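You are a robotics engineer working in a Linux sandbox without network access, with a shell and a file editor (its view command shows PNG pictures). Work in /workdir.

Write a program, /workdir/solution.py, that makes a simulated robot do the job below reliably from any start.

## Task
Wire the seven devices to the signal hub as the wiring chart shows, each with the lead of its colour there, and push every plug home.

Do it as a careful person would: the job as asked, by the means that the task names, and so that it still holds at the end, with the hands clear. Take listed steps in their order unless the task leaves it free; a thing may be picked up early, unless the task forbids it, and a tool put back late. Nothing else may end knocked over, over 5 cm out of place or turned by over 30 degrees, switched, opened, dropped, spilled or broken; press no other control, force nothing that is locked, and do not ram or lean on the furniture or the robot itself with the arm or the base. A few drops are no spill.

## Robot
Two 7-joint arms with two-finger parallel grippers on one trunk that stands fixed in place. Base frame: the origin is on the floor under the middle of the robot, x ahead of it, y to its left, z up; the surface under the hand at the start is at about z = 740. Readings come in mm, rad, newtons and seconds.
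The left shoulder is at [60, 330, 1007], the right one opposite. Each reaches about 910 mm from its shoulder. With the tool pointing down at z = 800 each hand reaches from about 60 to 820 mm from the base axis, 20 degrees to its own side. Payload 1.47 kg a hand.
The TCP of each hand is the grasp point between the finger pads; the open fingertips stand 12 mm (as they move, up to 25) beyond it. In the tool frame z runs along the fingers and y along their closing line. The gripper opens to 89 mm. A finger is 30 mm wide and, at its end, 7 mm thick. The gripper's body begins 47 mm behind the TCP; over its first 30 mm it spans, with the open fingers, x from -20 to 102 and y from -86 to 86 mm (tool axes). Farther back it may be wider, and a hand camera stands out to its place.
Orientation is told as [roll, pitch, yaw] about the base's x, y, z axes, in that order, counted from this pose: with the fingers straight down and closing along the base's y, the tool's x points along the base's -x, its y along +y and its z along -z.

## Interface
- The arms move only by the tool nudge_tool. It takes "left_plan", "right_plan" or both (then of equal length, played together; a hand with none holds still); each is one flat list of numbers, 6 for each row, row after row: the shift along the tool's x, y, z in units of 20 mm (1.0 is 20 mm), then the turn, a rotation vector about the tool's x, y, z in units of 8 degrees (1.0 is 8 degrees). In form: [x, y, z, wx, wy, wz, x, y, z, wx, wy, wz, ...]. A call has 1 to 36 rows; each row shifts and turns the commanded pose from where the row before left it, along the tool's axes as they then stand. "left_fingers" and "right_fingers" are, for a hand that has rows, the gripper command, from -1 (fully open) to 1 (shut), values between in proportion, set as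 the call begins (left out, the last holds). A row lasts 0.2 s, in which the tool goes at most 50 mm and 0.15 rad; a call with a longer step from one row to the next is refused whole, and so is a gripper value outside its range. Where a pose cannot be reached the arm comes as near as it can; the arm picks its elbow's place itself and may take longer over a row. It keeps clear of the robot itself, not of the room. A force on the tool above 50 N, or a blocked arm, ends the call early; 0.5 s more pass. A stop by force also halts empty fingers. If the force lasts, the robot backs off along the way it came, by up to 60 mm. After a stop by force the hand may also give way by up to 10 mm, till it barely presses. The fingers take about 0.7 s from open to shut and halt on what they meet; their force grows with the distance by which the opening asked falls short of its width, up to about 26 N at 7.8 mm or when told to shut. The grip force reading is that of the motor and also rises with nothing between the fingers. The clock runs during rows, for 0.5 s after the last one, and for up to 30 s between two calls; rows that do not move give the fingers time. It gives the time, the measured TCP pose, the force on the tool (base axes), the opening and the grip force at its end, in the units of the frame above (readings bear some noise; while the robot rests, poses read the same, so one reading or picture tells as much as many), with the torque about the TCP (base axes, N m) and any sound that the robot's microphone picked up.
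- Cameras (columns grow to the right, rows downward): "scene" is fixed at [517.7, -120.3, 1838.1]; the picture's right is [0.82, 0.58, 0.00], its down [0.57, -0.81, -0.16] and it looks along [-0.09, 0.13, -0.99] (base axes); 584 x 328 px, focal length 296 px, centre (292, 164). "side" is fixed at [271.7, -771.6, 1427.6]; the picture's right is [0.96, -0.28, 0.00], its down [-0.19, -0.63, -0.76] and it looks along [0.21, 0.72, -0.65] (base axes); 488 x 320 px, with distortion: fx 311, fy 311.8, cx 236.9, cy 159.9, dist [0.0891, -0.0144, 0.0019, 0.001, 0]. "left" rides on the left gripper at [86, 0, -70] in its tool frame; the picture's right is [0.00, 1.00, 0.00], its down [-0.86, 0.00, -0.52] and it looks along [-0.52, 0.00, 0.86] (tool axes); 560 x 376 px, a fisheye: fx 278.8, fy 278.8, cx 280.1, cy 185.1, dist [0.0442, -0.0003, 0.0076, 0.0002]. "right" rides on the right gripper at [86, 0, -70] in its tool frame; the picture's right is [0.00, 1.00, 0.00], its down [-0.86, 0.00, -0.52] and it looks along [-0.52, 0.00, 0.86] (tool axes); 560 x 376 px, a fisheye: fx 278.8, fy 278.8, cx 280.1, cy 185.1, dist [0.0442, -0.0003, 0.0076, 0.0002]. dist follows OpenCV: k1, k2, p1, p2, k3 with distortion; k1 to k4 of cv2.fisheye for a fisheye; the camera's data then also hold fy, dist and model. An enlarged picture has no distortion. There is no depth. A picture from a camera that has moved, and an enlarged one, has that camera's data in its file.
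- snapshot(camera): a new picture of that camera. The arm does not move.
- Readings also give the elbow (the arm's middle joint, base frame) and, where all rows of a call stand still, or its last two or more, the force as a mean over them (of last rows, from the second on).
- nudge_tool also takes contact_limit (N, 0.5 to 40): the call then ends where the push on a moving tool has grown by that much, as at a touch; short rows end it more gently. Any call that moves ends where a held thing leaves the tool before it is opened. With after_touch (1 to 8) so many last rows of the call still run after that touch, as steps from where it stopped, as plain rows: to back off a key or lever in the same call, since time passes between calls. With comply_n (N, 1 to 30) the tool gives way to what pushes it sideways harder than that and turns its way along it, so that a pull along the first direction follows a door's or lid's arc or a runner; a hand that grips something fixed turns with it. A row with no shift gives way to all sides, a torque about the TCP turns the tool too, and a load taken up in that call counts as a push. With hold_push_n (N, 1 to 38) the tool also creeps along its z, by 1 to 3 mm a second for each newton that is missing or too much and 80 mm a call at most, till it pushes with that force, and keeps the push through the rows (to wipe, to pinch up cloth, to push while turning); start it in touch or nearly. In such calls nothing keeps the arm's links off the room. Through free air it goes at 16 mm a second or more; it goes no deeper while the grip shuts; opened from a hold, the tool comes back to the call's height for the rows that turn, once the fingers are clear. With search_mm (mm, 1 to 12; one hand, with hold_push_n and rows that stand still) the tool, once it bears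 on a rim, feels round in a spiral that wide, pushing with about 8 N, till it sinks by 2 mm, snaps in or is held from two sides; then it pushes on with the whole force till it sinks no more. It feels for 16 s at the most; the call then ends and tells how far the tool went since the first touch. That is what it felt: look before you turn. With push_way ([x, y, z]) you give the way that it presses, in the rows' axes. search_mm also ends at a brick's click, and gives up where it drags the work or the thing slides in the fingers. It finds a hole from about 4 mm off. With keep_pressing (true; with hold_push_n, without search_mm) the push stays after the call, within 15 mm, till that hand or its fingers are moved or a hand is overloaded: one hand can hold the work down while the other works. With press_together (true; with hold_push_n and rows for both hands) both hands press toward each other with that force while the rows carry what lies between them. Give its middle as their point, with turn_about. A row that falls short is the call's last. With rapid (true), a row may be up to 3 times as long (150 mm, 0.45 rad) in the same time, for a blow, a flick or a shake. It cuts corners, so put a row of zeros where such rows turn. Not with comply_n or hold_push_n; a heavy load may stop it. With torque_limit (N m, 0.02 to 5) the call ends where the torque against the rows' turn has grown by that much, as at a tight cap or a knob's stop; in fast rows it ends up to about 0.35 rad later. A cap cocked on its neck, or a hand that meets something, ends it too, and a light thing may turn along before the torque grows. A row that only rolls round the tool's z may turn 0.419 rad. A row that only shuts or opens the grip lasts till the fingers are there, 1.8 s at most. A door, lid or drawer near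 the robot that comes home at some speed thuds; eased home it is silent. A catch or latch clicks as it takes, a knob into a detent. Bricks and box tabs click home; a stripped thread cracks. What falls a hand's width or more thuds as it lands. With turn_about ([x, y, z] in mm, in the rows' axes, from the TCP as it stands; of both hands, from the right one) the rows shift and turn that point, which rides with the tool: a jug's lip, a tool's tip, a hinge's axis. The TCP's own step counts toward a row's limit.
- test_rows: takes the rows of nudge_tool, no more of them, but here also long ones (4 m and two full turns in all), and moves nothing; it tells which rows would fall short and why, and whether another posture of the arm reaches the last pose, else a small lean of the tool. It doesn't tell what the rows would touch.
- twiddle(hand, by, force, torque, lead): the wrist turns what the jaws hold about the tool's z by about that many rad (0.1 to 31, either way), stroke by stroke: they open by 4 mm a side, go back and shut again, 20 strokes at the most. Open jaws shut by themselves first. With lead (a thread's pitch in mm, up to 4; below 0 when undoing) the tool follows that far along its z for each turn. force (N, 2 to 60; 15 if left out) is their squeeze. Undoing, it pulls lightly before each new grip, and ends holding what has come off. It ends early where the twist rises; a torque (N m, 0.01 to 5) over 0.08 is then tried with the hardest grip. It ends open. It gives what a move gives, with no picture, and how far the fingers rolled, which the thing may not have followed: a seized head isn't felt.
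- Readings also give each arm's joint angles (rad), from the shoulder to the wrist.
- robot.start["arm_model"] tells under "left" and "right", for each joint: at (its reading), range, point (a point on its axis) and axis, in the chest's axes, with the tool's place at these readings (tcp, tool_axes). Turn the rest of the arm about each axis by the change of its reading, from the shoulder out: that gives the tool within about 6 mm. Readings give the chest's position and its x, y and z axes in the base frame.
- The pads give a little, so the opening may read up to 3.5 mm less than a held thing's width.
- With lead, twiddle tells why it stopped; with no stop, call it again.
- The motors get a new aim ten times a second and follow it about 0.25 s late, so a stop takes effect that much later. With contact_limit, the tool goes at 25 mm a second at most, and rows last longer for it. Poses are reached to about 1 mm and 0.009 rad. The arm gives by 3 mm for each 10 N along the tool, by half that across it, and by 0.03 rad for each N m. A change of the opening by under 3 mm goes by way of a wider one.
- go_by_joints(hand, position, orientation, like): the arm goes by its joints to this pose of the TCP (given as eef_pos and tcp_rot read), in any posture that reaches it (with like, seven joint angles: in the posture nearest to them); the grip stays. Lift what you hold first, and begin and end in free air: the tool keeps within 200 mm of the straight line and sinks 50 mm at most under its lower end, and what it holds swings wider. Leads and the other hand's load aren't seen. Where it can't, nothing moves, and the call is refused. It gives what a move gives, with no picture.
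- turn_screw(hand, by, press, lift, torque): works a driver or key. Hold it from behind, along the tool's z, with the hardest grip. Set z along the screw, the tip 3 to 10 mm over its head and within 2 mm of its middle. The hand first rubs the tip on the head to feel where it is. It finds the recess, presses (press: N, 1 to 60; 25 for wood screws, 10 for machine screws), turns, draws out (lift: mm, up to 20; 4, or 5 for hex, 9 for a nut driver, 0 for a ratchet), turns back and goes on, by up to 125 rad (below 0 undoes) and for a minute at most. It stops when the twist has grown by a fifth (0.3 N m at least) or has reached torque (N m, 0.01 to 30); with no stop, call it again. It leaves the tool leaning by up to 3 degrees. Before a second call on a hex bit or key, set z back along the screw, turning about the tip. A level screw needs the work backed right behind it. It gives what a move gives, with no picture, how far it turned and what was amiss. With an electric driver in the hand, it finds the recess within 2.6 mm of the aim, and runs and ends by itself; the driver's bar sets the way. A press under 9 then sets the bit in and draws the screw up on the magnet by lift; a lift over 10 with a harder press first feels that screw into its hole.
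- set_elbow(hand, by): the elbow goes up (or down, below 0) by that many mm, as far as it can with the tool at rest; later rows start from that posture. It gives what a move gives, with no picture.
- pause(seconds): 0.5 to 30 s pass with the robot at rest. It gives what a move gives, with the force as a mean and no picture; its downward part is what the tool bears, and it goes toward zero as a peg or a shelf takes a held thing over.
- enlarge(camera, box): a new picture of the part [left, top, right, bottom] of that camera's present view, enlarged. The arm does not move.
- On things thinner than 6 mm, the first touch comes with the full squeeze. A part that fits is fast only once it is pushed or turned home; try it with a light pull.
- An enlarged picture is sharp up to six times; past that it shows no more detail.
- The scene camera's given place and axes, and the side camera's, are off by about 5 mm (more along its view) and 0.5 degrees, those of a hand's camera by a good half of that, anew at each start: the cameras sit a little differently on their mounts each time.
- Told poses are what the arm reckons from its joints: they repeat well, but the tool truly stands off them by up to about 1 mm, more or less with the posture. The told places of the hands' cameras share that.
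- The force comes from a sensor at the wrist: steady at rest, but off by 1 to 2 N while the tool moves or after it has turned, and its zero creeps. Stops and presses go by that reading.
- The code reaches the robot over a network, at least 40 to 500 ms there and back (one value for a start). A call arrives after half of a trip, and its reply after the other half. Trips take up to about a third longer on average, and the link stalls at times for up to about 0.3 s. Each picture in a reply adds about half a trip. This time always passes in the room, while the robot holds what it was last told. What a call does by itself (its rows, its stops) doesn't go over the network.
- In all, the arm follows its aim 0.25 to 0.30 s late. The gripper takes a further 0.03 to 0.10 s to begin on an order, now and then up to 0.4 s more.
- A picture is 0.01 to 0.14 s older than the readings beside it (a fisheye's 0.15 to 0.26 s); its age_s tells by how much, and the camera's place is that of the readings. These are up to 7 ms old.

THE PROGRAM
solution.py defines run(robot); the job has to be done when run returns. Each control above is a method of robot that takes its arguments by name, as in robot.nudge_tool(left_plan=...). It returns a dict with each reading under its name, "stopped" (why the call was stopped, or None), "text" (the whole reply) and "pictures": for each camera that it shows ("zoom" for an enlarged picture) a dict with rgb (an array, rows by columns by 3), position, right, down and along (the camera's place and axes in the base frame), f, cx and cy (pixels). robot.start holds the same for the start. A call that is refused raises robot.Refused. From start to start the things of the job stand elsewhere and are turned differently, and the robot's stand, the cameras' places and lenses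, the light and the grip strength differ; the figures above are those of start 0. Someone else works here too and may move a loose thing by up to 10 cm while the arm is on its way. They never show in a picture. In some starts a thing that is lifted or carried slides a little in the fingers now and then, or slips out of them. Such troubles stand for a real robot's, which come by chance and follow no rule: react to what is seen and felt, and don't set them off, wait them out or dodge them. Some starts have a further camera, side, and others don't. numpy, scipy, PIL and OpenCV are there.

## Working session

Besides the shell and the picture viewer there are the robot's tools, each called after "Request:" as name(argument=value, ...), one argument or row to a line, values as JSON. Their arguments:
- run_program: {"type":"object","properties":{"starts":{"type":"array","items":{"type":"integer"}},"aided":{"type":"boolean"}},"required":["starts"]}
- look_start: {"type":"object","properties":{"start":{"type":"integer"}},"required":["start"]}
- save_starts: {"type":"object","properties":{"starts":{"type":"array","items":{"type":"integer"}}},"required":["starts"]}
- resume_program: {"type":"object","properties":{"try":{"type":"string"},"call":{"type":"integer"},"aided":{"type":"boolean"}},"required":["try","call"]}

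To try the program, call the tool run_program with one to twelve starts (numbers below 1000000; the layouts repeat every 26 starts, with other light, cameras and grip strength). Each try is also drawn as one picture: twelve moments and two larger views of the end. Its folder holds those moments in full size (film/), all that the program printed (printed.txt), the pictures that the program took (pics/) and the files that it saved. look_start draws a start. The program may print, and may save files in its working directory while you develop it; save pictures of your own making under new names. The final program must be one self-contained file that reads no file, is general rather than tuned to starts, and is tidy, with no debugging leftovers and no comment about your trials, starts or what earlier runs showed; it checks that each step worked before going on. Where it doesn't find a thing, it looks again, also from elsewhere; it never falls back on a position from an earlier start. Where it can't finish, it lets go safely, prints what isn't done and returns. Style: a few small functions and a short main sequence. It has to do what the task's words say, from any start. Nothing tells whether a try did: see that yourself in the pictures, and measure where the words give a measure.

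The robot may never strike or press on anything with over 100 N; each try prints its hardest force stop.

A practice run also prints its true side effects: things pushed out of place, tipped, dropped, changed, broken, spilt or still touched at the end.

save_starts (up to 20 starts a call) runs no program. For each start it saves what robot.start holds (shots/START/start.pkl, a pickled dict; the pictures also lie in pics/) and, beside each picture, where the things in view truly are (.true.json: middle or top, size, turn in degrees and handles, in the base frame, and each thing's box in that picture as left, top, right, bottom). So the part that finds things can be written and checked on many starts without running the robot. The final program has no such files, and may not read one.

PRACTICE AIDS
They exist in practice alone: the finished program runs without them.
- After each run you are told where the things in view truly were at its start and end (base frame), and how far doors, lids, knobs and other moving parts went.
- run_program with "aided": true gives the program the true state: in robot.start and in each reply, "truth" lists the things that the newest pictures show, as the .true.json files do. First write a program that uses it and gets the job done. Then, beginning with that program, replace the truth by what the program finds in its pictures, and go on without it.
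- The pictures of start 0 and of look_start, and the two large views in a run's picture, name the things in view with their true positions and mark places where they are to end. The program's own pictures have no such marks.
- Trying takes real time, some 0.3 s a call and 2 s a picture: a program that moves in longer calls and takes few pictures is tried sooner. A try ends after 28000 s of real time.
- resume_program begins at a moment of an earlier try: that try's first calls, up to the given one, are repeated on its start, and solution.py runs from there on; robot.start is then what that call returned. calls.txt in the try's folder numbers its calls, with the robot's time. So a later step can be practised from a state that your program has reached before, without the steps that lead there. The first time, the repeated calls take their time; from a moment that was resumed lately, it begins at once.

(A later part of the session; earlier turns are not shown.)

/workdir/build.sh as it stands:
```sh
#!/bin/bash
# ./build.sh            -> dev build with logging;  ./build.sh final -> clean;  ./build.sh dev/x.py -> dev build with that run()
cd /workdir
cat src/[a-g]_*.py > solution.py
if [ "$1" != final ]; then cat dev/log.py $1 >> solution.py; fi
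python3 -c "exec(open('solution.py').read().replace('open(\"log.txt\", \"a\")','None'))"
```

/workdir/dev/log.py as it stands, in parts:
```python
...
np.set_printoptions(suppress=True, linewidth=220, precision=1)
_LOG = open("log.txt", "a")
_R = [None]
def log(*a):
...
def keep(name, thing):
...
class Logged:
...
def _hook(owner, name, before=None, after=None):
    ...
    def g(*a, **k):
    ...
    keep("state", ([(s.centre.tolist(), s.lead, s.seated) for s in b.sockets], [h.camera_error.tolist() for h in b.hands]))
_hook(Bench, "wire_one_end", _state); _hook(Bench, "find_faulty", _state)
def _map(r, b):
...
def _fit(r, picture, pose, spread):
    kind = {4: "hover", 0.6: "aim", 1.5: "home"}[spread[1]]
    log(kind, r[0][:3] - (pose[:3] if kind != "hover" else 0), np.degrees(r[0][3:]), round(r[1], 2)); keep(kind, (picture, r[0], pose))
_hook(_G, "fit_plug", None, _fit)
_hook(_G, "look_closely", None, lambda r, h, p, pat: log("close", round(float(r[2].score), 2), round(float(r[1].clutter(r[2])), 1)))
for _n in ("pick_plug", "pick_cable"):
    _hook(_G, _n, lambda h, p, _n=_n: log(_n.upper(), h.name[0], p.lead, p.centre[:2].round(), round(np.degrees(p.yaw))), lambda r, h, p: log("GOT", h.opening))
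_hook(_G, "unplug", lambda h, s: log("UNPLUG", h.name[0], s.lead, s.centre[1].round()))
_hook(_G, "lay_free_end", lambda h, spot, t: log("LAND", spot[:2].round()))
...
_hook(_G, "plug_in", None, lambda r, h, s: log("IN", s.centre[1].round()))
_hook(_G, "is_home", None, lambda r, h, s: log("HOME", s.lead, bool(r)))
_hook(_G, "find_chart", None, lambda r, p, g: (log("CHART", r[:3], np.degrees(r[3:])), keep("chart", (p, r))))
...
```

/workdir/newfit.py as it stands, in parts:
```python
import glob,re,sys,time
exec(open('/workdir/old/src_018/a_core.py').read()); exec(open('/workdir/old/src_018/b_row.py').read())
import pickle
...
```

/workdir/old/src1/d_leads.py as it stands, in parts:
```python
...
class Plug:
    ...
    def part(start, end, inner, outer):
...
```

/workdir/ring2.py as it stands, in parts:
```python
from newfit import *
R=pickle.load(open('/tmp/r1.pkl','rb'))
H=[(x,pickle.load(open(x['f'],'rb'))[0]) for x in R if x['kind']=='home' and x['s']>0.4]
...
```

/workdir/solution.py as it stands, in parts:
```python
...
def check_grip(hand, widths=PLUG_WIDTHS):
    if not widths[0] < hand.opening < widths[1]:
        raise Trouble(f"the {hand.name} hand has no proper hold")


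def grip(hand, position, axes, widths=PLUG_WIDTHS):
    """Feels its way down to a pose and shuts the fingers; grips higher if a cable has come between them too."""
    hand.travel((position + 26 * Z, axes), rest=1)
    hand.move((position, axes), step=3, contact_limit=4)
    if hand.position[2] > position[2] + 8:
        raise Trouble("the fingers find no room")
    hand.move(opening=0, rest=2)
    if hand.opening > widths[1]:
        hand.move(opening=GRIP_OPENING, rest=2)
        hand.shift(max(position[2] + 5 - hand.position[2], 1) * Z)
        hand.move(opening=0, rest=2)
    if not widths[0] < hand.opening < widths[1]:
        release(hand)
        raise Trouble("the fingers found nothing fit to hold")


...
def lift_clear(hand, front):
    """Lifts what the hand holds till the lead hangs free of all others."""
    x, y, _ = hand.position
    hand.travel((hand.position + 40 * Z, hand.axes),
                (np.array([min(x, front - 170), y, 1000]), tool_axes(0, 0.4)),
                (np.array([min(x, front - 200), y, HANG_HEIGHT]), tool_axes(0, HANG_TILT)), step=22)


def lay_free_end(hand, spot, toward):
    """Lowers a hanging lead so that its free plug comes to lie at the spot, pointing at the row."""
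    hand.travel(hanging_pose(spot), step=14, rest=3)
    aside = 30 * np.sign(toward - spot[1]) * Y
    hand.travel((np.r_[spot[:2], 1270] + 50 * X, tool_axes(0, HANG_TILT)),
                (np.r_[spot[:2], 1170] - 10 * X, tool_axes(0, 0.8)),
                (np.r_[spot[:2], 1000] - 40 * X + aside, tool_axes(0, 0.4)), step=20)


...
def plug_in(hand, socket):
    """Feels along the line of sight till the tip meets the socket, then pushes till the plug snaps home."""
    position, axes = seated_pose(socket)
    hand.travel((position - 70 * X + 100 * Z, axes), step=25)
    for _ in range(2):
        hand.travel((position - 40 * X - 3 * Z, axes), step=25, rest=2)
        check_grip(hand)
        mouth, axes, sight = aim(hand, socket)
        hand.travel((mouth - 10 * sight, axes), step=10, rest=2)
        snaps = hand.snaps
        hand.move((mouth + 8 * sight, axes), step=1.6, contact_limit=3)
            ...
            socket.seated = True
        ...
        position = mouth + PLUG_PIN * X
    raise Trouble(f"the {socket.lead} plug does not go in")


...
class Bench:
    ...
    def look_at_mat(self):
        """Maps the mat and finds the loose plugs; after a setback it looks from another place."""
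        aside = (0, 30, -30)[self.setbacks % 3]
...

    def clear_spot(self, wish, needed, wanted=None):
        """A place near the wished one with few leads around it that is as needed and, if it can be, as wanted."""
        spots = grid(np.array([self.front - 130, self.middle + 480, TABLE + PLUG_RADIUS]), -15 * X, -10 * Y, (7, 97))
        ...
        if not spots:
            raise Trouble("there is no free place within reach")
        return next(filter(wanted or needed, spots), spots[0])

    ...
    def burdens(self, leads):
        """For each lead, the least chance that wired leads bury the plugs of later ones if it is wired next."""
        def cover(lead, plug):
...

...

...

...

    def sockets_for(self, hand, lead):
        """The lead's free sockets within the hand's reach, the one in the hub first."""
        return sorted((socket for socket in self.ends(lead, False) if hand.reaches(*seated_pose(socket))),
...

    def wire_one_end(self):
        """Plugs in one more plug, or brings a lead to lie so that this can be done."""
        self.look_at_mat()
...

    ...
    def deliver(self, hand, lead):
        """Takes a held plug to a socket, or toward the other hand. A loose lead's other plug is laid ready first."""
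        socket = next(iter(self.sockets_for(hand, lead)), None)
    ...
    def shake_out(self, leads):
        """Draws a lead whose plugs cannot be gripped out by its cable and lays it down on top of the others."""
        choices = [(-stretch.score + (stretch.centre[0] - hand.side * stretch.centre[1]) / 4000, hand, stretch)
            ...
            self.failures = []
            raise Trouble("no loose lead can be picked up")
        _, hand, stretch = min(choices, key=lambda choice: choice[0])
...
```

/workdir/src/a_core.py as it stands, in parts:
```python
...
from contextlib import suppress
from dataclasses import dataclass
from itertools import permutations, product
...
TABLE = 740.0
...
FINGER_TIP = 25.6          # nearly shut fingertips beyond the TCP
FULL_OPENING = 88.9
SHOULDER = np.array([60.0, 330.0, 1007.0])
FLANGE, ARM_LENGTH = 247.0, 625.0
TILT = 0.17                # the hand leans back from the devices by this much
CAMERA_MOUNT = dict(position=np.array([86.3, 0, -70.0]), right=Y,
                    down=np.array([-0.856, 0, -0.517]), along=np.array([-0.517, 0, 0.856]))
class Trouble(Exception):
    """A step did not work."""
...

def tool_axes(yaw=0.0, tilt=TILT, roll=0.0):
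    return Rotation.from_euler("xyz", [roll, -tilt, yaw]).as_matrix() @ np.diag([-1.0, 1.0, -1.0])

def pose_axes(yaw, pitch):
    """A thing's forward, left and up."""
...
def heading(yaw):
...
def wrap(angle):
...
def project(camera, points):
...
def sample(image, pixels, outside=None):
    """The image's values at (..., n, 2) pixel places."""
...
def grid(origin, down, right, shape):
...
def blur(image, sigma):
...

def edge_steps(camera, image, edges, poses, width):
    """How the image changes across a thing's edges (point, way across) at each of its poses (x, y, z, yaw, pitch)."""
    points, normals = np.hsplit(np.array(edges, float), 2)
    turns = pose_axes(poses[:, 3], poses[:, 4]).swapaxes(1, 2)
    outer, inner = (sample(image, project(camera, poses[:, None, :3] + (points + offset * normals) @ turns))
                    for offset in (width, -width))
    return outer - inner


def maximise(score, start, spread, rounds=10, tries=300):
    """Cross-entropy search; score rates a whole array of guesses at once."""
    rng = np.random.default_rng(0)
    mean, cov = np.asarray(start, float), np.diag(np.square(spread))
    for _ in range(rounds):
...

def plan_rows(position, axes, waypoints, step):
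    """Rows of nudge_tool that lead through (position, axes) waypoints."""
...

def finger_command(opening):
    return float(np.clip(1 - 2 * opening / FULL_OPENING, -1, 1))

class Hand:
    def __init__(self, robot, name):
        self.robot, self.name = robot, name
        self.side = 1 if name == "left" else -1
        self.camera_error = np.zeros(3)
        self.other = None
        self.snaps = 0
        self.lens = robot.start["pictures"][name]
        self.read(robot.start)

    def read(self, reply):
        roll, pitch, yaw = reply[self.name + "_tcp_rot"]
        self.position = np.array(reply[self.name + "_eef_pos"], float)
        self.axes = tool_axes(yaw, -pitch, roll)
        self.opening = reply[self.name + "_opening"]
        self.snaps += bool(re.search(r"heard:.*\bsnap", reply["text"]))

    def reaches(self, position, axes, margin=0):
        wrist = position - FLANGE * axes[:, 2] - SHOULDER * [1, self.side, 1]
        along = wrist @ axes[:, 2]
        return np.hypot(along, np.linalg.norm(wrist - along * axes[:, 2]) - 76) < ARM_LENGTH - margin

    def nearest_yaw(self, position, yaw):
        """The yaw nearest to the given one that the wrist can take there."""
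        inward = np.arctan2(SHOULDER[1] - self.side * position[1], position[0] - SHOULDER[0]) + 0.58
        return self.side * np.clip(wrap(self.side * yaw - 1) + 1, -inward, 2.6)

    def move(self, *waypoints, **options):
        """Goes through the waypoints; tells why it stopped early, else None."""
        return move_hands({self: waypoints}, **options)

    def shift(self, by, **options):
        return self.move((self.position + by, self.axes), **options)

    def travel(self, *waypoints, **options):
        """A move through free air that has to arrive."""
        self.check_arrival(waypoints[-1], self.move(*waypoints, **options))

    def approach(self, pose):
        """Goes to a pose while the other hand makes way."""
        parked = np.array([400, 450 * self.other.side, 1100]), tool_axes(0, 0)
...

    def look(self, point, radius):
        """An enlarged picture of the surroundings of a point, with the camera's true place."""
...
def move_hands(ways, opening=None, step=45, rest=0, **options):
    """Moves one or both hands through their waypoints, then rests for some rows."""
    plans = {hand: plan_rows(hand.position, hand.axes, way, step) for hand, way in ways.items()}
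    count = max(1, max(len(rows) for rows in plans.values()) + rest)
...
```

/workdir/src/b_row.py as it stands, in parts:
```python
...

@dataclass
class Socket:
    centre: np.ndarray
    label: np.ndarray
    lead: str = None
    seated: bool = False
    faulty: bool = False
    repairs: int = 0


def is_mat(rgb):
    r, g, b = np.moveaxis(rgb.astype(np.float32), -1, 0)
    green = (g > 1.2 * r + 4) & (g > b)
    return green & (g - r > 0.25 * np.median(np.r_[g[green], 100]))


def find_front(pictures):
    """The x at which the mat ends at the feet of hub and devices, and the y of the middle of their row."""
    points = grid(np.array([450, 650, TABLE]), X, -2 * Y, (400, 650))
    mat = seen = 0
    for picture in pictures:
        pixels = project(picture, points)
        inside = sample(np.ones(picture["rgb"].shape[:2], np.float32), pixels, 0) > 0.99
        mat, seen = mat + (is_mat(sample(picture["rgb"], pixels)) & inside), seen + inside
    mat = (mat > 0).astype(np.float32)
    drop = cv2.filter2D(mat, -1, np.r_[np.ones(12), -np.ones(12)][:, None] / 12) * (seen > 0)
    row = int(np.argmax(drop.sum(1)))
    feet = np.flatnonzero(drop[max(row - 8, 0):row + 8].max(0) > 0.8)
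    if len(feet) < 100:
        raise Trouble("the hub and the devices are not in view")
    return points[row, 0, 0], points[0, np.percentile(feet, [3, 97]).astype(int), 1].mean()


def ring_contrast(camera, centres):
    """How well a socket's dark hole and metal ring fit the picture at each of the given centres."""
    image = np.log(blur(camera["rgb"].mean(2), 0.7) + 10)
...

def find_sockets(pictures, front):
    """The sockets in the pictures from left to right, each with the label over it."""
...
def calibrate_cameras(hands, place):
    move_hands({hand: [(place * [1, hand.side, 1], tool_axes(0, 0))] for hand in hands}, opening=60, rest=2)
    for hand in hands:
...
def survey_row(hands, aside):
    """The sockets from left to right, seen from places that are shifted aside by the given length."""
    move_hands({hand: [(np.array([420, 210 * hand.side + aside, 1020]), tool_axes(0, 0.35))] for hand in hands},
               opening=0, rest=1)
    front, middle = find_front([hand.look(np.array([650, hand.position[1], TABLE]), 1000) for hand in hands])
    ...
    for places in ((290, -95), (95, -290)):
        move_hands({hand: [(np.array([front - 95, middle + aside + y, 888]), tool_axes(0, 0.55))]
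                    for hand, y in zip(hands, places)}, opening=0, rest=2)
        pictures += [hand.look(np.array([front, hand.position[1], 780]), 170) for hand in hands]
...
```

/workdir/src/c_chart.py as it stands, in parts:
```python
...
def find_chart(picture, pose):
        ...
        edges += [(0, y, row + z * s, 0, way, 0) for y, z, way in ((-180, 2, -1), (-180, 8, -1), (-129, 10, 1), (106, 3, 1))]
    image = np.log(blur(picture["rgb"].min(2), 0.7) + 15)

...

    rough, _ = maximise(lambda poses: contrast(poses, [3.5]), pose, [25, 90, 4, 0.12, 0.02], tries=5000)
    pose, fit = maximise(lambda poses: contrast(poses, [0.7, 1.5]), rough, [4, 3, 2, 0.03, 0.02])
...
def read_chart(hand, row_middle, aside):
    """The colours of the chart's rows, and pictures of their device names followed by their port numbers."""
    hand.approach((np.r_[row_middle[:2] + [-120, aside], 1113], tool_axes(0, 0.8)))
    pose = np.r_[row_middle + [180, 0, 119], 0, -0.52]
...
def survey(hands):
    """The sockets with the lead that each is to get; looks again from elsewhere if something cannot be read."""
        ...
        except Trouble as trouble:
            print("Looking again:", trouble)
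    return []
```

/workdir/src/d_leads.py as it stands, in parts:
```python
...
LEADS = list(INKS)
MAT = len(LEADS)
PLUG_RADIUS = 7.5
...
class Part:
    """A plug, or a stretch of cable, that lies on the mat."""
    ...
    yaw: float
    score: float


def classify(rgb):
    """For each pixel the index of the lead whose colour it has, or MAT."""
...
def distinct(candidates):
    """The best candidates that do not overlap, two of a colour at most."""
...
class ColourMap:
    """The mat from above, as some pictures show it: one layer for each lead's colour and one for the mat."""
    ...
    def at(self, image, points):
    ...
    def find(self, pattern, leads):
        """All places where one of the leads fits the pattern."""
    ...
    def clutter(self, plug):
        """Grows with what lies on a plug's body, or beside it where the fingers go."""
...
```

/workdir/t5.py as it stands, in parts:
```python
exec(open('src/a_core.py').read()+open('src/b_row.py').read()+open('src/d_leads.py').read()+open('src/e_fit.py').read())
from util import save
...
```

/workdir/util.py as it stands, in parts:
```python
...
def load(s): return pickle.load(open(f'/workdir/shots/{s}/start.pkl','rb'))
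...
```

```bash
cd /workdir && python3 - <<'E'
import re,glob,numpy as np
v=[]
for f in glob.glob('/workdir/runs/018*/log.txt'):
    for l in open(f):
        m=re.match(r' +#\d+ t\d+ (l|r) rows.* at (\[.*?\]) (\[.*?\]) F.* J(\[.*?\])',l)
        if m: J=eval(m[4]); y=eval(m[3])[2]*(1 if m[1]=='l' else -1); v.append((y-J[6],y-J[6]-J[4]))
print(np.percentile(v,[0,1,50,99,100],axis=0).T.round(2))
E
python3 - <<'E'
def sub(f,a,b,n=1):
    f='/workdir/src/'+f; s=open(f).read(); assert s.count(a)==n,(f,a,s.count(a)); open(f,'w').write(s.replace(a,b))
def cut(f,a,b,new):
    f='/workdir/src/'+f; s=open(f).read(); i=s.index(a); j=s.index(b,i) if b else len(s); open(f,'w').write(s[:i]+new+s[j:])
# ---- core
sub('a_core.py','from dataclasses import dataclass','from dataclasses import dataclass, replace')
cut('a_core.py','def tool_axes(','def pose_axes(','')
cut('a_core.py','def edge_steps(','def maximise(','')
cut('a_core.py','def plan_rows(','def finger_command(','''@dataclass
class Pose:
    """A hand's pose. The yaw is not wrapped, for the wrist reaches some headings only the long way round."""
    position: np.ndarray
    yaw: float = 0.0
    tilt: float = 0.0
    roll: float = 0.0

    def __post_init__(self):
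        self.position = np.array(self.position, float)
        self.angles = np.array([self.yaw, self.tilt, self.roll])
        self.axes = Rotation.from_euler("xyz", [self.roll, -self.tilt, self.yaw]).as_matrix() * [-1, 1, -1]

    def __add__(self, shift):
        return replace(self, position=self.position + shift)

    def __sub__(self, shift):
        return self + -shift


def plan_rows(pose, waypoints, step):
    """Rows of nudge_tool that lead from a pose through the waypoints."""
    rows = []
    for goal in waypoints:
        way, turn = goal.position - pose.position, goal.angles - pose.angles
        count = int(np.ceil(max(np.linalg.norm(way) / step, np.linalg.norm(turn) / 0.14, 1e-6)))
        for _ in range(count):
            after = Pose(pose.position + way / count, *(pose.angles + turn / count))
            rotation = Rotation.from_matrix(pose.axes.T @ after.axes).as_rotvec(degrees=True)
            rows.append(np.r_[pose.axes.T @ way / count / 20, rotation / 8])
            pose = after
    return rows


''')
cut('a_core.py','class Hand:','    def look(self','''class Hand:
    def __init__(self, robot, name):
        self.robot, self.name = robot, name
        self.side = 1 if name == "left" else -1
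        self.parked = Pose([400, 450 * self.side, 1100])
        self.lens = robot.start["pictures"][name]
        self.camera_error = np.zeros(3)
        self.other = None
        self.snaps = 0
        self.read(robot.start)

    def read(self, reply):
        roll, pitch, yaw = reply[self.name + "_tcp_rot"]
        joints = reply[self.name + "_joint angles"]
        wound = self.side * (joints[4] + joints[6] + 3)
        self.pose = Pose(reply[self.name + "_eef_pos"], wound + wrap(yaw - wound), -pitch, roll)
        self.position, self.axes = self.pose.position, self.pose.axes
        self.opening = reply[self.name + "_opening"]
        self.snaps += bool(re.search(r"heard:.*\\bsnap", reply["text"]))

    def reaches(self, pose, margin=0):
        fingers = pose.axes[:, 2]
        wrist = pose.position - FLANGE * fingers - SHOULDER * [1, self.side, 1]
        along = wrist @ fingers
        return np.hypot(along, np.linalg.norm(wrist - along * fingers) - 76) < ARM_LENGTH - margin

    def nearest_yaw(self, position, yaw):
        """The yaw nearest to the given heading that the wrist can take there."""
        inward = np.arctan2(SHOULDER[1] - self.side * position[1], position[0] - SHOULDER[0]) + 0.58
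        from_end = wrap(self.side * yaw + inward - WRIST_RANGE / 2) + WRIST_RANGE / 2
        return self.side * (np.clip(from_end, 0, WRIST_RANGE) - inward)

    def move(self, *waypoints, **options):
        """Goes through the waypoints; tells why it stopped early, else None."""
        return move_hands({self: waypoints}, **options)

    def shift(self, by, **options):
        return self.move(self.pose + by, **options)

    def travel(self, *waypoints, **options):
        """A move through free air that has to arrive."""
        self.check_arrival(waypoints[-1], self.move(*waypoints, **options))

    def approach(self, pose):
        """Goes to a pose while the other hand makes way."""
        self.check_arrival(pose, move_hands({self: [pose], self.other: [self.other.parked]}, rest=2))

    def check_arrival(self, pose, stopped):
        if stopped or np.linalg.norm(self.position - pose.position) > 10 or np.linalg.norm(self.pose.angles - pose.angles) > 0.1:
            raise Trouble(f"the {self.name} hand did not arrive ({stopped or 'out of reach'})")

    def reset(self):
        """Parks the hand and brings the arm back to its first posture, as a joint may have run to its end."""
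        with suppress(Trouble, self.robot.Refused):
            self.move(self.parked)
            if self.position[2] > 900:
                self.read(self.robot.go_by_joints(hand=self.name, position=self.parked.position.tolist(), orientation=[0, 0, 0],
                                                  like=list(self.robot.start[self.name + "_joint angles"])))

''')
sub('a_core.py','plan_rows(hand.position, hand.axes, way, step)','plan_rows(hand.pose, way, step)')
sub('a_core.py','FLANGE, ARM_LENGTH = 247.0, 625.0\nTILT = 0.17                # the hand leans back from the devices by this much\n','FLANGE, ARM_LENGTH, WRIST_RANGE = 247.0, 625.0, 5.7\n')
# ---- row
sub('b_row.py','    faulty: bool = False\n','    gap: float = 0.0          # how far its plug is from home\n')
cut('b_row.py','def ring_contrast(','def find_sockets(','''def ring_contrast(camera, centres, plugged=False):
    """How well a socket's metal ring and dark hole fit the picture at each of the centres; a plug hides all but the ring's top."""
    image = np.log(blur(camera["rgb"].mean(2), 0.7) + 10)
    turn = np.linspace(-0.2, np.pi + 0.2, 32) if plugged else np.linspace(0, 2 * np.pi, 32, endpoint=False)
    spokes = np.cos(turn)[:, None] * Y + np.sin(turn)[:, None] * Z

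    def seen(radius):
        return sample(image, project(camera, centres[:, None] + radius * spokes))

    ring = np.tanh(3 * np.abs(2 * seen(8.4) - seen(7.0) - seen(9.8)) - 3 * np.abs(seen(7.0) - seen(9.8)))
    hole = 0 if plugged else np.tanh(2 * (seen(5.3) - seen(3.5)))
    return (ring + hole).mean(1)


''')
sub('b_row.py','[(place * [1, hand.side, 1], tool_axes(0, 0))]','[Pose(place * [1, hand.side, 1])]')
sub('b_row.py','''    move_hands({hand: [(np.array([420, 210 * hand.side + aside, 1020]), tool_axes(0, 0.35))] for hand in hands},
               opening=0, rest=1)''','''    move_hands({hand: [Pose([420, 210 * hand.side + aside, 1020], tilt=0.35)] for hand in hands}, opening=0, rest=1)''')
sub('b_row.py','''        move_hands({hand: [(np.array([front - 95, middle + aside + y, 888]), tool_axes(0, 0.55))]
                    for hand, y in zip(hands, places)}, opening=0, rest=2)''','''        move_hands({hand: [Pose([front - 95, middle + aside + y, 888], tilt=0.55)] for hand, y in zip(hands, places)},
                   opening=0, rest=2)''')
# ---- chart
cut('c_chart.py','''    image = np.log(blur(picture["rgb"].min(2)''','    rough, _ =','''    points, normals = np.hsplit(np.array(edges, float), 2)
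    image = np.log(blur(picture["rgb"].min(2), 0.7) + 15)

    def contrast(poses, widths):
        turns = pose_axes(poses[:, 3], poses[:, 4]).swapaxes(1, 2)

        def seen(offset):
            return sample(image, project(picture, poses[:, None, :3] + (points + offset * normals) @ turns))
        return np.mean([np.tanh(2 * (seen(width) - seen(-width))).mean(1) for width in widths], 0)

''')
sub('c_chart.py','hand.approach((np.r_[row_middle[:2] + [-120, aside], 1113], tool_axes(0, 0.8)))','hand.approach(Pose([row_middle[0] - 120, row_middle[1] + aside, 1113], tilt=0.8))')
sub('c_chart.py','''            print("Looking again:", trouble)
''','''            print("Looking again:", trouble)
            for hand in hands:
                hand.reset()
''')
sub('d_leads.py','''    score: float
''','''    score: float
    pitch: float = 0.0
''')
E
cat > src/e_fit.py <<'E'


# ---------------------------------------------------------------- a plug from close by

PLUG_COLLAR, PLUG_TIP = 21.0, 30.4             # from the middle of the body; the plug goes in up to its collar
PLUG_IN_HAND = np.array([-1.3, 0.0, 22.4])     # that middle in the tool frame
TILT = 0.17                                    # the hand leans back from a plug that it holds by this much


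def body_edges():
    """Points on the edges of a plug's eight-sided body. Each has a place and a tangent, both as a length along the plug
    and a complex number across it, then the way it faces, and the least cosine of that to the view at which it shows."""
    corners = np.outer(1j ** np.arange(4), [7.5 + 5j, 5 + 7.5j]).ravel()
    edges = []
    for k, (corner, side) in enumerate(zip(corners, np.roll(corners, -1) - corners)):
        way = side / abs(side)
        edges += [(a, corner, 1, 0, np.exp(1j * np.pi * (k + 0.5) / 4), -0.38) for a in (-7, 0, 7)]
        for share in (0.2, 0.5, 0.8) if abs(side) > 5 else (0.5,):
            edges += [(a, corner + share * side, 0, way, -1j * way, least) for a, least in ((-11, -1), (11, 0))]
    return edges


def round_edges():
    """The same for the outlines of boot, collar and pin, seen from behind and above."""
    edges = []
    for s in (-1, 1):
        edges += [(a, s * (7.07 + 0.17 * a), 1, 0.17 * s, 1, -1) for a in (-20, -18, -16)]
        edges += [(a, s * radius, 1, 0, 1, -1) for a, radius in ((19, 7), (29.5, 4))]
        for a, radius, turns in ((-21, 3.5, (0.3, 0.9)), (PLUG_COLLAR, 7, (0.7, 0.9, 1.1, 1.3)),
                                 (PLUG_TIP, 4, (0.1, 0.3, 0.5, 0.7, 0.9, 1.1))):
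            edges += [(a, 1j * radius * way, 0, way, 1, -1) for way in np.exp(1j * s * np.array(turns))]
    return edges


PLUG_EDGES = np.array([(*edge, False) for edge in body_edges()] + [(*edge, True) for edge in round_edges()]).T


def plug_outline(picture, poses):
    """For each pose (x, y, z, yaw, pitch, roll): the pixels of a plug's edges, their tangents, and whether they show."""
    along, across, forward, sideways, facing, least, is_round = PLUG_EDGES
    axes = pose_axes(poses[:, 3], poses[:, 4])
    view = np.einsum("ni,nij->nj", picture["position"] - poses[:, :3], axes) @ [[0], [1], [1j]]
    roll = np.where(is_round, view / 1j / abs(view), np.exp(1j * poses[:, 5:]))

    def pixels(along, across):
        points = np.stack(np.broadcast_arrays(along.real, (across * roll).real, (across * roll).imag), -1)
        return project(picture, poses[:, None, :3] + points @ axes.swapaxes(1, 2))

    places = pixels(along, across)
    tangents = (pixels(along + forward / 10, across + sideways / 10) - places) @ [10, 10j]
    return places, tangents, np.cos(np.angle(facing * roll / view)) >= least.real


def fit_plug(picture, guess, spread):
    """The pose near the guessed (x, y, z, yaw, pitch) at which a plug's edges fit the picture, and how well they do."""
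    down, right = np.gradient(np.log(blur(picture["rgb"], 1.3) + 15), axis=(0, 1))
    lines = ((down - 1j * right) ** 2).sum(2)          # points at twice the angle of the edge through each pixel
    lines = np.dstack([lines.real, lines.imag]) / (abs(lines)[..., None] + 4e-4)
    scale = picture["f"] / np.linalg.norm(guess[:3] - picture["position"])
    coarse, fine = blur(lines, 0.8 * scale), blur(lines, 0.25 * scale)

    def agreement(poses, field):
        places, tangents, shown = plug_outline(picture, poses)
        lengths = (sample(field, places) @ [1, -1j] * tangents ** 2 / abs(tangents)).real * shown
        distances = np.linalg.norm(poses[:, :3] - picture["position"], axis=1)
        return lengths.sum(1) * distances / picture["f"] / 70 - 0.004 * (((poses[:, :5] - guess) / spread) ** 2).sum(1)

    def refine(pitch, roll):
        start = np.r_[guess[:4], guess[4] + pitch * spread[4], roll]
        rough, _ = maximise(lambda poses: agreement(poses, coarse), start, [*spread, 0.1], tries=600, rounds=6)
        return maximise(lambda poses: agreement(poses, fine), rough, np.r_[spread, 0.4] / 4, tries=200)

    pose, fit = max((refine(*start) for start in product((-1.5, 0, 1.5), (0, np.pi / 4))), key=lambda found: found[1])
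    return pose[:5], fit


def at_height(picture, point, height):
    """The place at this height that the picture shows where it shows the point."""
    sight = point - picture["position"]
    return point + sight * (height - point[2]) / sight[2]


def look_closely(hand, part, pattern):
    """A close picture of a part, its colour map, and the part as found in it."""
    picture = hand.look(part.centre, 65)
    colours = ColourMap([picture], part.centre[:2] + 66, (132, 132))
    leads = LEADS if pattern is plug_pattern else [part.lead]
    for seen in distinct([found for found in colours.find(pattern, leads) if np.linalg.norm(found.centre - part.centre) < 25]):
        if seen.lead == part.lead:
            return picture, colours, seen
    raise Trouble(f"the {part.lead} lead is not where it was seen")


def measure_plug(hand, plug):
    """A loose plug as it lies under the hand, pointing either way, and the colour map around it."""
    picture, colours, seen = look_closely(hand, plug, plug_pattern)
    guesses = np.r_[seen.centre, seen.yaw, 0], np.r_[seen.centre + 8 * heading(seen.yaw), seen.yaw + np.pi, 0]
    pose, fit = max((fit_plug(picture, guess, [5, 5, 0.7, 0.12, 0.12]) for guess in guesses), key=lambda found: found[1])
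    if fit < 0.35:
        raise Trouble(f"the {plug.lead} plug cannot be made out")
    pitch = np.clip(pose[4], -0.3, 0.15)
    return Part(plug.lead, at_height(picture, pose[:3], TABLE + PLUG_RADIUS + 15 * abs(pitch)), pose[3], fit, pitch), colours


def aim(hand, socket):
    """The hand's pose with the held plug level and its tip at the socket, and the camera's line of sight to that tip."""
    held = hand.position + hand.axes @ PLUG_IN_HAND
    picture = hand.look(held + 20 * X, 45)
    pose, _ = fit_plug(picture, np.r_[held, 0, 0], [5, 0.6, 2, 0.015, 0.12])
    mouth, _ = maximise(lambda centres: ring_contrast(picture, centres), socket.centre, [0.01, 2.5, 2.5])
    level = pose_axes(0.0, pose[4]).T
    tip = pose[:3] + pose_axes(*pose[3:]) @ (PLUG_TIP * X)
    sight = level @ (tip - picture["position"])
    return (replace(hand.pose, position=mouth + level @ (hand.position - tip), tilt=hand.pose.tilt - pose[4]),
            sight / np.linalg.norm(sight))


def inspect(hand, socket):
    """Notes whether a plug is in the socket and how far from home it is (endlessly, if its colour is wrong); gives its middle."""
    home = socket.centre - PLUG_COLLAR * X
    picture = hand.look(home - 10 * X, 55)
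    pose, fit = fit_plug(picture, np.r_[home, 0, 0], [3, 1.5, 0.5, 0.02, 0.02])
    ring, _ = maximise(lambda centres: ring_contrast(picture, centres, plugged=True), socket.centre, [0.01, 2.5, 2.5], tries=600)
    collar = at_height(picture, pose[:3] + pose_axes(*pose[3:]) @ (PLUG_COLLAR * X), ring[2])
    body = project(picture, grid(pose[:3] + [4, 2, PLUG_RADIUS], -X, -Y, (8, 5)))
    own = sample((classify(picture["rgb"]) == LEADS.index(socket.lead)).astype(np.float32), body).mean()
    socket.seated, socket.gap = fit > 0.38, ring[0] - collar[0] if own > 0.4 else np.inf
    return pose[:3]
E
cat > src/f_work.py <<'E'


# ---------------------------------------------------------------- what a hand does with a lead

GRIP_OPENING = 26.0
PLUG_WIDTHS, CABLE_WIDTHS = (13.0, 18.5), (1.0, 7.5)
HANG_HEIGHT, HANG_TILT = 1320.0, 1.0           # held like this, a lead hangs clear of the mat
PUSH = 19.0                                    # newtons


def holding_pose(centre, yaw=0.0, pitch=0.0):
    pose = Pose(centre, yaw, TILT + pitch)
    return pose - pose.axes @ PLUG_IN_HAND


def picking_pose(hand, plug):
    return holding_pose(plug.centre, hand.nearest_yaw(plug.centre, plug.yaw), plug.pitch)


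def seated_pose(socket):
    return holding_pose(socket.centre - PLUG_COLLAR * X)


def hanging_pose(spot):
    return Pose([spot[0] + 60, spot[1], HANG_HEIGHT], tilt=HANG_TILT)


def cable_pose(hand, stretch):
    return Pose([*stretch.centre[:2], TABLE + FINGER_TIP + 1], hand.side * ((hand.side * stretch.yaw + 0.5) % np.pi - 0.5))


def hover(hand, pose):
    hand.approach(pose + 75 * Z + 15 * pose.axes[:, 0])


def feel_down(hand, pose):
    hand.travel(pose + 26 * Z, rest=1)
    hand.move(pose, step=3, contact_limit=4)
    if hand.position[2] > pose.position[2] + 8:
        raise Trouble("the fingers find no room")


def release(hand):
    hand.move(opening=GRIP_OPENING, rest=2)
    hand.shift(90 * Z - 15 * X, step=25)


def check_grip(hand, widths=PLUG_WIDTHS):
    if not widths[0] < hand.opening < widths[1]:
        release(hand)
        raise Trouble(f"the {hand.name} hand has no proper hold")


def grip_plug(hand, pose):
    """Shuts the fingers on a plug; grips higher if a cable has come between them too."""
    feel_down(hand, pose)
    hand.move(opening=0, rest=2)
    if hand.opening > PLUG_WIDTHS[1]:
        hand.move(opening=GRIP_OPENING, rest=2)
        hand.shift(max(pose.position[2] + 5 - hand.position[2], 1) * Z)
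        hand.move(opening=0, rest=2)
    check_grip(hand)


def grip_cable(hand, stretch):
    hover(hand, cable_pose(hand, stretch))
    _, _, seen = look_closely(hand, stretch, cable_pattern)
    feel_down(hand, cable_pose(hand, seen))
    hand.move(cable_pose(hand, seen), opening=0, rest=2)
    check_grip(hand, CABLE_WIDTHS)


def grip_seated(hand, socket):
    hover(hand, seated_pose(socket))
    centre = inspect(hand, socket)
    if not socket.seated:
        raise Trouble(f"a {socket.lead} plug has come out")
    grip_plug(hand, holding_pose(centre))


def unplug(hand, socket):
    grip_seated(hand, socket)
    hand.shift(-35 * X, step=5)
    socket.seated = False
    check_grip(hand)


def press_home(hand, socket):
    grip_seated(hand, socket)
    hand.shift(20 * X, step=2.2, contact_limit=PUSH)
    release(hand)


def lift_clear(hand, front):
    """Lifts what the hand holds till the lead hangs free of all others."""
    x, y, _ = hand.position
    hand.travel(hand.pose + 40 * Z, Pose([min(x, front - 170), y, 1000], tilt=0.4),
                Pose([min(x, front - 200), hand.side * max(hand.side * y, -130), HANG_HEIGHT], tilt=HANG_TILT), step=22)


def lift_a_little(hand, front):
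    x, y, z = hand.position
    hand.travel(hand.pose + 40 * (z < 860) * Z, Pose([min(x, front - 110), y, 900], tilt=TILT), step=25)


def lay_free_end(hand, spot, toward):
    """Lowers a hanging lead so that its free plug comes to lie at the spot, pointing at the row."""
    x, y, _ = spot
    hand.travel(hanging_pose(spot), step=14, rest=3)
    hand.travel(Pose([x + 50, y, 1270], tilt=HANG_TILT), Pose([x - 10, y, 1170], tilt=0.8),
                Pose([x - 40, y + 30 * np.sign(toward - y), 1000], tilt=0.4), step=20)


def put_down(hand, spot):
    pose = holding_pose(spot)
    hand.travel(pose + 100 * Z, pose + 22 * Z, step=25)
    hand.move(pose + Z, step=3, contact_limit=3)
    release(hand)


def plug_in(hand, socket):
    """Feels along the line of sight till the tip meets the socket, then pushes till the plug snaps home."""
    hand.travel(seated_pose(socket) - 70 * X + 100 * Z, step=25)
    for _ in range(2):
        hand.travel(seated_pose(socket) - 40 * X - 3 * Z, step=25, rest=2)
        check_grip(hand)
        mouth, sight = aim(hand, socket)
        hand.travel(mouth - 10 * sight, step=10, rest=2)
        snaps = hand.snaps
        hand.move(mouth + 8 * sight, step=1.6, contact_limit=3)
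        hand.shift(22 * X, step=2.2, contact_limit=PUSH)
        if hand.snaps == snaps and hand.opening > PLUG_WIDTHS[0]:
            hand.move(rest=2, hold_push_n=PUSH - 2, search_mm=5, push_way=(hand.axes.T @ X).tolist())
        if hand.snaps > snaps:
            socket.seated, socket.gap = True, 0.0
            return release(hand)
        hand.shift(-20 * X, step=5)
    raise Trouble(f"the {socket.lead} plug does not go in")


# ---------------------------------------------------------------- what to do next

SNUG, LOOSE = 0.6, 2.0     # a plug that seems farther than the first from home is pressed again; past the second it is not home


class Bench:
    def __init__(self, hands, sockets):
        self.hands, self.sockets = hands, sockets
        self.front, self.middle, _ = np.mean([sockets[0].centre, sockets[-1].centre], 0)
        self.map, self.plugs = None, []
        self.failures, self.setbacks = [], 0

    def ends(self, lead, seated=None):
        return [socket for socket in self.sockets if socket.lead == lead and seated in (None, socket.seated)]

    def hand_for(self, socket):
        return self.hands[int(socket.centre[1] < 0)]

    def look_at_mat(self):
        """Maps the mat and finds the loose plugs; after a setback it looks from another place."""
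        aside = (0, 30, -30)[self.setbacks % 3]
        move_hands({hand: [Pose([self.front - 200, self.middle + aside + 235 * hand.side, 1070])] for hand in self.hands},
                   opening=GRIP_OPENING, rest=1)
        views = [[hand.look(np.array([self.front - 185, hand.position[1] + y, TABLE]), 190) for y in (-140, 140)]
                 for hand in self.hands]
        area = (self.front - 12, self.middle + 600), (360, 1200)
        loose = [lead for lead in LEADS if self.ends(lead, False)]
        found = [plug for pictures in views for plug in ColourMap(pictures, *area).find(plug_pattern, loose)]
        self.plugs = distinct([plug for plug in found if plug.centre[0] < self.front - 22])
        self.map = ColourMap(sum(views, []), *area)

    def clear_spot(self, wish, needed, wanted=None):
        """A place near the wished one with few leads around it that is as needed and, if it can be, as wanted."""
        spots = grid(np.array([self.front - 130, self.middle + 480, TABLE + PLUG_RADIUS]), -15 * X, -10 * Y, (7, 97))
        cost = np.linalg.norm(spots[..., :2] - wish, axis=-1) / 2000 - self.map.at(blur(self.map.layers[MAT], 20), spots)
        spots = list(filter(needed, spots.reshape(-1, 3)[np.argsort(cost.ravel())]))
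        if not spots:
            raise Trouble("there is no free place within reach")
        return next(filter(wanted or needed, spots), spots[0])

    def has_failed(self, part):
        return any(lead == part.lead and np.linalg.norm(place - part.centre) < 15 for lead, place in self.failures)

    def can_grip(self, hand, plug, colours):
        """Whether the wrist turns that far, the gripper stays clear of the row, and nothing is in the fingers' way."""
        pose, room = picking_pose(hand, plug), self.front - plug.centre[0]
        under_seated = any(socket.seated and room < 70 and abs(socket.centre[1] - plug.centre[1]) < 35
                           for socket in self.sockets)
        return (hand.reaches(pose) and abs(wrap(pose.yaw - plug.yaw)) < 0.3 and not under_seated and colours.clutter(plug) < 2
                and room > 20 + 70 * abs(np.sin(pose.yaw)) + 115 * max(0, -np.cos(pose.yaw)))

    def burdens(self, leads):
        """For each lead, the least chance that wired leads bury the plugs of later ones if it is wired next."""
        def cover(lead, plug):
            first, second = (socket.centre[1] for socket in self.ends(lead))
            legs = abs(first - second) / 2 * np.interp(self.front - plug.centre[0], [60, 230], [1, 0])
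            return np.exp(-((abs(plug.centre[1] - (first + second) / 2) - legs) / 45) ** 2)

        covers = {lead: [{other: cover(other, plug) for other in leads} for plug in self.plugs if plug.lead == lead]
                  for lead in leads}

        def risk(order):
            return sum(prod(min(1, 0.2 + sum(by[other] for other in order[:k])) for by in covers[lead])
                       for k, lead in enumerate(order))

        return {lead: min(risk(order) for order in permutations(leads) if order[0] == lead) for lead in leads}

    def sockets_for(self, hand, lead):
        """The lead's free sockets within the hand's reach, the one in the hub first."""
        return sorted((socket for socket in self.ends(lead, False) if hand.reaches(seated_pose(socket))),
                      key=lambda socket: abs(socket.centre[1] - self.middle))

    def best_plug(self, leads):
        """The hand and the plug of one of these leads that are the least awkward, if any can be picked up."""
        burdens = self.burdens(leads)

        def cost(choice):
            hand, plug = choice
            return (self.map.clutter(plug) + 2 * burdens[plug.lead] + 0.2 * abs(picking_pose(hand, plug).yaw)
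                    + (not self.sockets_for(hand, plug.lead)) - hand.side * plug.centre[1] / 2000)

        return min(((hand, plug) for hand, plug in product(self.hands, self.plugs)
                    if plug.lead in leads and not self.has_failed(plug) and self.can_grip(hand, plug, self.map)),
                   key=cost, default=None)

    def wire_one_end(self):
        """Plugs in one more plug, or brings a lead to lie so that this can be done."""
        self.look_at_mat()
        loose = [lead for lead in LEADS if self.ends(lead, False)]
        leads = [lead for lead in loose if self.ends(lead, True)] or loose
        if choice := self.best_plug(leads):
            hand, plug = choice
            self.pick(self.grip_loose, hand, plug)
            self.deliver(hand, plug.lead)
        elif seated := self.ends(leads[0], True):
            unplug(self.hand_for(seated[0]), seated[0])
            self.deliver(self.hand_for(seated[0]), leads[0])
        else:
            self.shake_out(leads)

    def pick(self, grip, hand, part):
        """Grips a part; if that fails, it is not tried again while it lies there."""
        self.failures.append((part.lead, part.centre))
        grip(hand, part)
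        self.failures = [failure for failure in self.failures if failure[0] != part.lead]

    def grip_loose(self, hand, plug):
        for _ in range(2):
            hover(hand, picking_pose(hand, plug))
            plug, colours = measure_plug(hand, plug)
            if not self.can_grip(hand, plug, colours):
                break
            if abs(picking_pose(hand, plug).yaw - hand.pose.yaw) < 0.5:
                return grip_plug(hand, picking_pose(hand, plug))
        raise Trouble(f"the {plug.lead} plug cannot be gripped as it lies")

    def deliver(self, hand, lead):
        """Takes a held plug to a socket, or toward the other hand. A loose lead's other plug is laid ready first."""
        socket = next(iter(self.sockets_for(hand, lead)), None)
        later = next((end for end in self.ends(lead, False) if end is not socket), socket)
        takers = [taker for taker in self.hands if taker.reaches(seated_pose(later))]

        def handy(spot):
            return any(taker.reaches(holding_pose(spot), margin=35) for taker in takers)

        if self.ends(lead, True):
            lift_a_little(hand, self.front)
        else:
            lift_clear(hand, self.front)
            spot = self.clear_spot([self.front - 180, later.centre[1]], lambda spot: (
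                hand.reaches(hanging_pose(spot)) and (not socket or 80 < abs(spot[1] - socket.centre[1]) < 230)), handy)
            lay_free_end(hand, spot, socket.centre[1] if socket else hand.side * 1000)
        if socket:
            plug_in(hand, socket)
        else:
            self.put_aside(hand, lead, handy)

    def put_aside(self, hand, lead=None, wanted=None):
        tethers = [socket.centre[1] for socket in self.ends(lead, True)]
        put_down(hand, self.clear_spot(hand.position[:2], lambda spot: (
            hand.reaches(holding_pose(spot)) and 30 < abs(spot[1] - hand.position[1]) < 200
            and all(abs(spot[1] - y) < 280 for y in tethers)), wanted))

    def shake_out(self, leads):
        """Draws a lead whose plugs cannot be gripped out by its cable and lays it down on top of the others."""
        choices = [(-stretch.score + (stretch.centre[0] - hand.side * stretch.centre[1]) / 4000, hand, stretch)
                   for stretch, hand in product(self.map.find(cable_pattern, leads), self.hands)
                   if stretch.centre[0] < self.front - 110 and not self.has_failed(stretch)
                   and hand.reaches(cable_pose(hand, stretch))]
        if not choices:
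            self.failures = []
            raise Trouble("no loose lead can be picked up")
        _, hand, stretch = min(choices, key=lambda choice: choice[0])
        self.pick(grip_cable, hand, stretch)
        lift_clear(hand, self.front)
        wish = [self.front - 130, np.mean([socket.centre[1] for socket in self.ends(stretch.lead)])]
        lay_free_end(hand, self.clear_spot(wish, lambda spot: hand.reaches(hanging_pose(spot))), hand.side * 1000)
        self.put_aside(hand, wanted=lambda spot: hand.side * (spot[1] - hand.position[1]) > 140)

    def let_go(self):
        """Lays down whatever a hand still holds and parks the hands."""
        for hand in self.hands:
            with suppress(Trouble):
                if CABLE_WIDTHS[0] < hand.opening < PLUG_WIDTHS[1]:
                    lift_a_little(hand, self.front)
                    self.put_aside(hand)
            with suppress(Trouble):
                if hand.position[2] < 830:
                    release(hand)
        for hand in self.hands:
            hand.reset()

    def inspect_all(self):
        for places in ((290, -95), (95, -290)):
            move_hands({hand: [Pose([self.front - 60, self.middle + y, 940], tilt=0.3)] for hand, y in zip(self.hands, places)},
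                       opening=GRIP_OPENING, rest=2)
            for socket, hand in product(self.sockets, self.hands):
                if abs(socket.centre[1] - hand.position[1]) < 105:
                    inspect(hand, socket)

    def mend(self):
        """Looks at every socket and sees to the plugs that are not home; tells whether nothing was left to do."""
        self.inspect_all()
        faulty = [socket for socket in self.sockets
                  if socket.seated and socket.repairs < 3 and socket.gap > (LOOSE if socket.repairs else SNUG)]
        for socket in faulty:
            socket.repairs += 1
            if socket.repairs == 1 and socket.gap < PLUG_TIP - PLUG_COLLAR:
                press_home(self.hand_for(socket), socket)
            else:
                unplug(self.hand_for(socket), socket)
                self.let_go()
        return not faulty and all(socket.seated for socket in self.sockets)
E
cat > src/g_main.py <<'E'


# ---------------------------------------------------------------- the job

MOST_STEPS = 60


def wire_all(bench):
    for _ in range(MOST_STEPS):
        try:
            if not all(socket.seated for socket in bench.sockets):
                bench.wire_one_end()
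            elif bench.mend():
                return
        except Trouble as trouble:
            print("Trying again:", trouble)
            bench.setbacks += 1
            bench.let_go()


def run(robot):
    left, right = hands = Hand(robot, "left"), Hand(robot, "right")
    left.other, right.other = right, left
    sockets = survey(hands)
    if sockets:
        wire_all(Bench(hands, sockets))
    with suppress(Trouble):
        move_hands({hand: [hand.parked] for hand in hands}, opening=FULL_OPENING)
    undone = sorted({socket.lead for socket in sockets if not socket.seated or socket.gap > LOOSE}) if sockets else LEADS
    print("Not wired: " + ", ".join(undone) if undone else "All seven leads are wired.")
E
python3 - <<'E'
s=open('/workdir/dev/log.py').read()
def sub(a,b):
    global s; assert s.count(a)==1,a; s=s.replace(a,b)
sub('_hook(Bench, "find_faulty", _state)','_hook(Bench, "mend", _state)')
sub('{4: "hover"','{5: "hover"')
sub('''    log(kind, r[0][:3] - (pose[:3] if kind != "hover" else 0), np.degrees(r[0][3:]), round(r[1], 2)); keep(kind, (picture, r[0], pose))''',
'''    if kind == "aim": log(kind, r[0][:3] - pose[:3], np.degrees(r[0][3:]), round(r[1], 2))
    if kind != "hover" or _last[0] != _R[0].n or r[1] > _last[1]: keep(kind, (picture, r[0], pose))
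    _last[:] = _R[0].n, r[1]
_last = [0, 0]
_hook(_G, "measure_plug", None, lambda r, h, p: log("hover", r[0].centre[:2].round(), round(np.degrees(r[0].yaw)), round(np.degrees(r[0].pitch)), round(r[0].score, 2), round(float(r[1].clutter(r[0])), 1)))''')
i=s.index('_hook(_G, "look_closely"'); j=s.index('_hook(_G, "unplug"')
s=s[:i]+'''_hook(Bench, "pick", lambda b, g, h, p: log("PICK", "cable" if g is grip_cable else "", h.name[0], p.lead, p.centre[:2].round(), round(np.degrees(p.yaw))), lambda r, b, g, h, p: log("GOT", h.opening, round(np.degrees(h.pose.yaw)) if abs(h.pose.yaw) > 1.5 else ""))
_hook(_G, "press_home", lambda h, s: log("NOTE press", h.name[0], s.lead, s.centre[1].round()))
'''+s[j:]
sub('''_hook(_G, "is_home", None, lambda r, h, s: log("HOME", s.lead, bool(r)))''','''_hook(_G, "inspect", None, lambda r, h, s: log("HOME" if not s.seated or s.gap > SNUG else "fine", s.lead, s.centre[1].round(), round(_last[1], 2), round(s.gap, 1)))''')
open('/workdir/dev/log.py','w').write(s)
E
./build.sh && python3 -m pyflakes solution.py 2>&1 | head; cat > t15.py <<'E'
import glob,re,pickle,sys
exec(open('solution.py').read().replace('open("log.txt", "a")','None'))
R=pickle.load(open('/tmp/r1.pkl','rb'))
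import time
for x in R[::60]+[x for x in R if re.search('29/hover(22|33)\.|32/hover(48|380)',x['f'].replace('start',''))]:
    pic=pickle.load(open(x['f'],'rb'))[0]; t=time.time()
    sp={'hover':[5,5,0.7,0.12,0.12],'aim':[5,0.6,2,0.015,0.12],'home':[3,1.5,0.5,0.02,0.02]}[x['kind']]; g=x['guess']
    p,s=fit_plug(pic,g,sp); print(x['f'],p-x['pose'][:5],round(s,2),round(x['s'],2),round(time.time()-t,2))
    if x['kind']=='hover': p,s=fit_plug(pic,np.r_[g[:3]+8*heading(g[3]),g[3]+np.pi,0],sp); print('   rev',round(s,2))
E
python3 t15.py 2>&1 | grep -v Warn
```

```text
[[0.99 1.38 2.53 3.11 3.43]
 [1.94 2.22 3.02 3.8  4.28]]
python3.13: No module named pyflakes
  for x in R[::60]+[x for x in R if re.search('29/hover(22|33)\.|32/hover(48|380)',x['f'].replace('start',''))]:
runs/017_start16/aim31.pkl [0. 0. 0. 0. 0.] 0.62 0.62 0.49
runs/018_start29/aim152.pkl [0. 0. 0. 0. 0.] 0.61 0.61 0.47
runs/018_start32/aim368.pkl [0. 0. 0. 0. 0.] 0.58 0.58 0.44
runs/017_start2/hover186.pkl [0. 0. 0. 0. 0.] 0.68 0.68 0.44
   rev 0.4
runs/018_start30/hover265.pkl [0. 0. 0. 0. 0.] 0.63 0.63 0.45
   rev 0.38
runs/018_start33/hover538.pkl [0. 0. 0. 0. 0.] 0.69 0.69 0.41
   rev 0.41
runs/018_start29/home406.pkl [0. 0. 0. 0. 0.] 0.61 0.61 0.41
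runs/018_start32/home515.pkl [0. 0. 0. 0. 0.] 0.6 0.6 0.4
runs/018_start29/hover22.pkl [0. 0. 0. 0. 0.] 0.46 0.46 0.42
   rev 0.66
runs/018_start29/hover33.pkl [0. 0. 0. 0. 0.] 0.45 0.45 0.41
   rev 0.66
runs/018_start32/hover48.pkl [ 9.8  1.1  0.6 -3.1  0.3] 0.43 0.64 0.4
   rev 0.67
runs/018_start32/hover380.pkl [0. 0. 0. 0. 0.] 0.43 0.43 0.43
   rev 0.38
```

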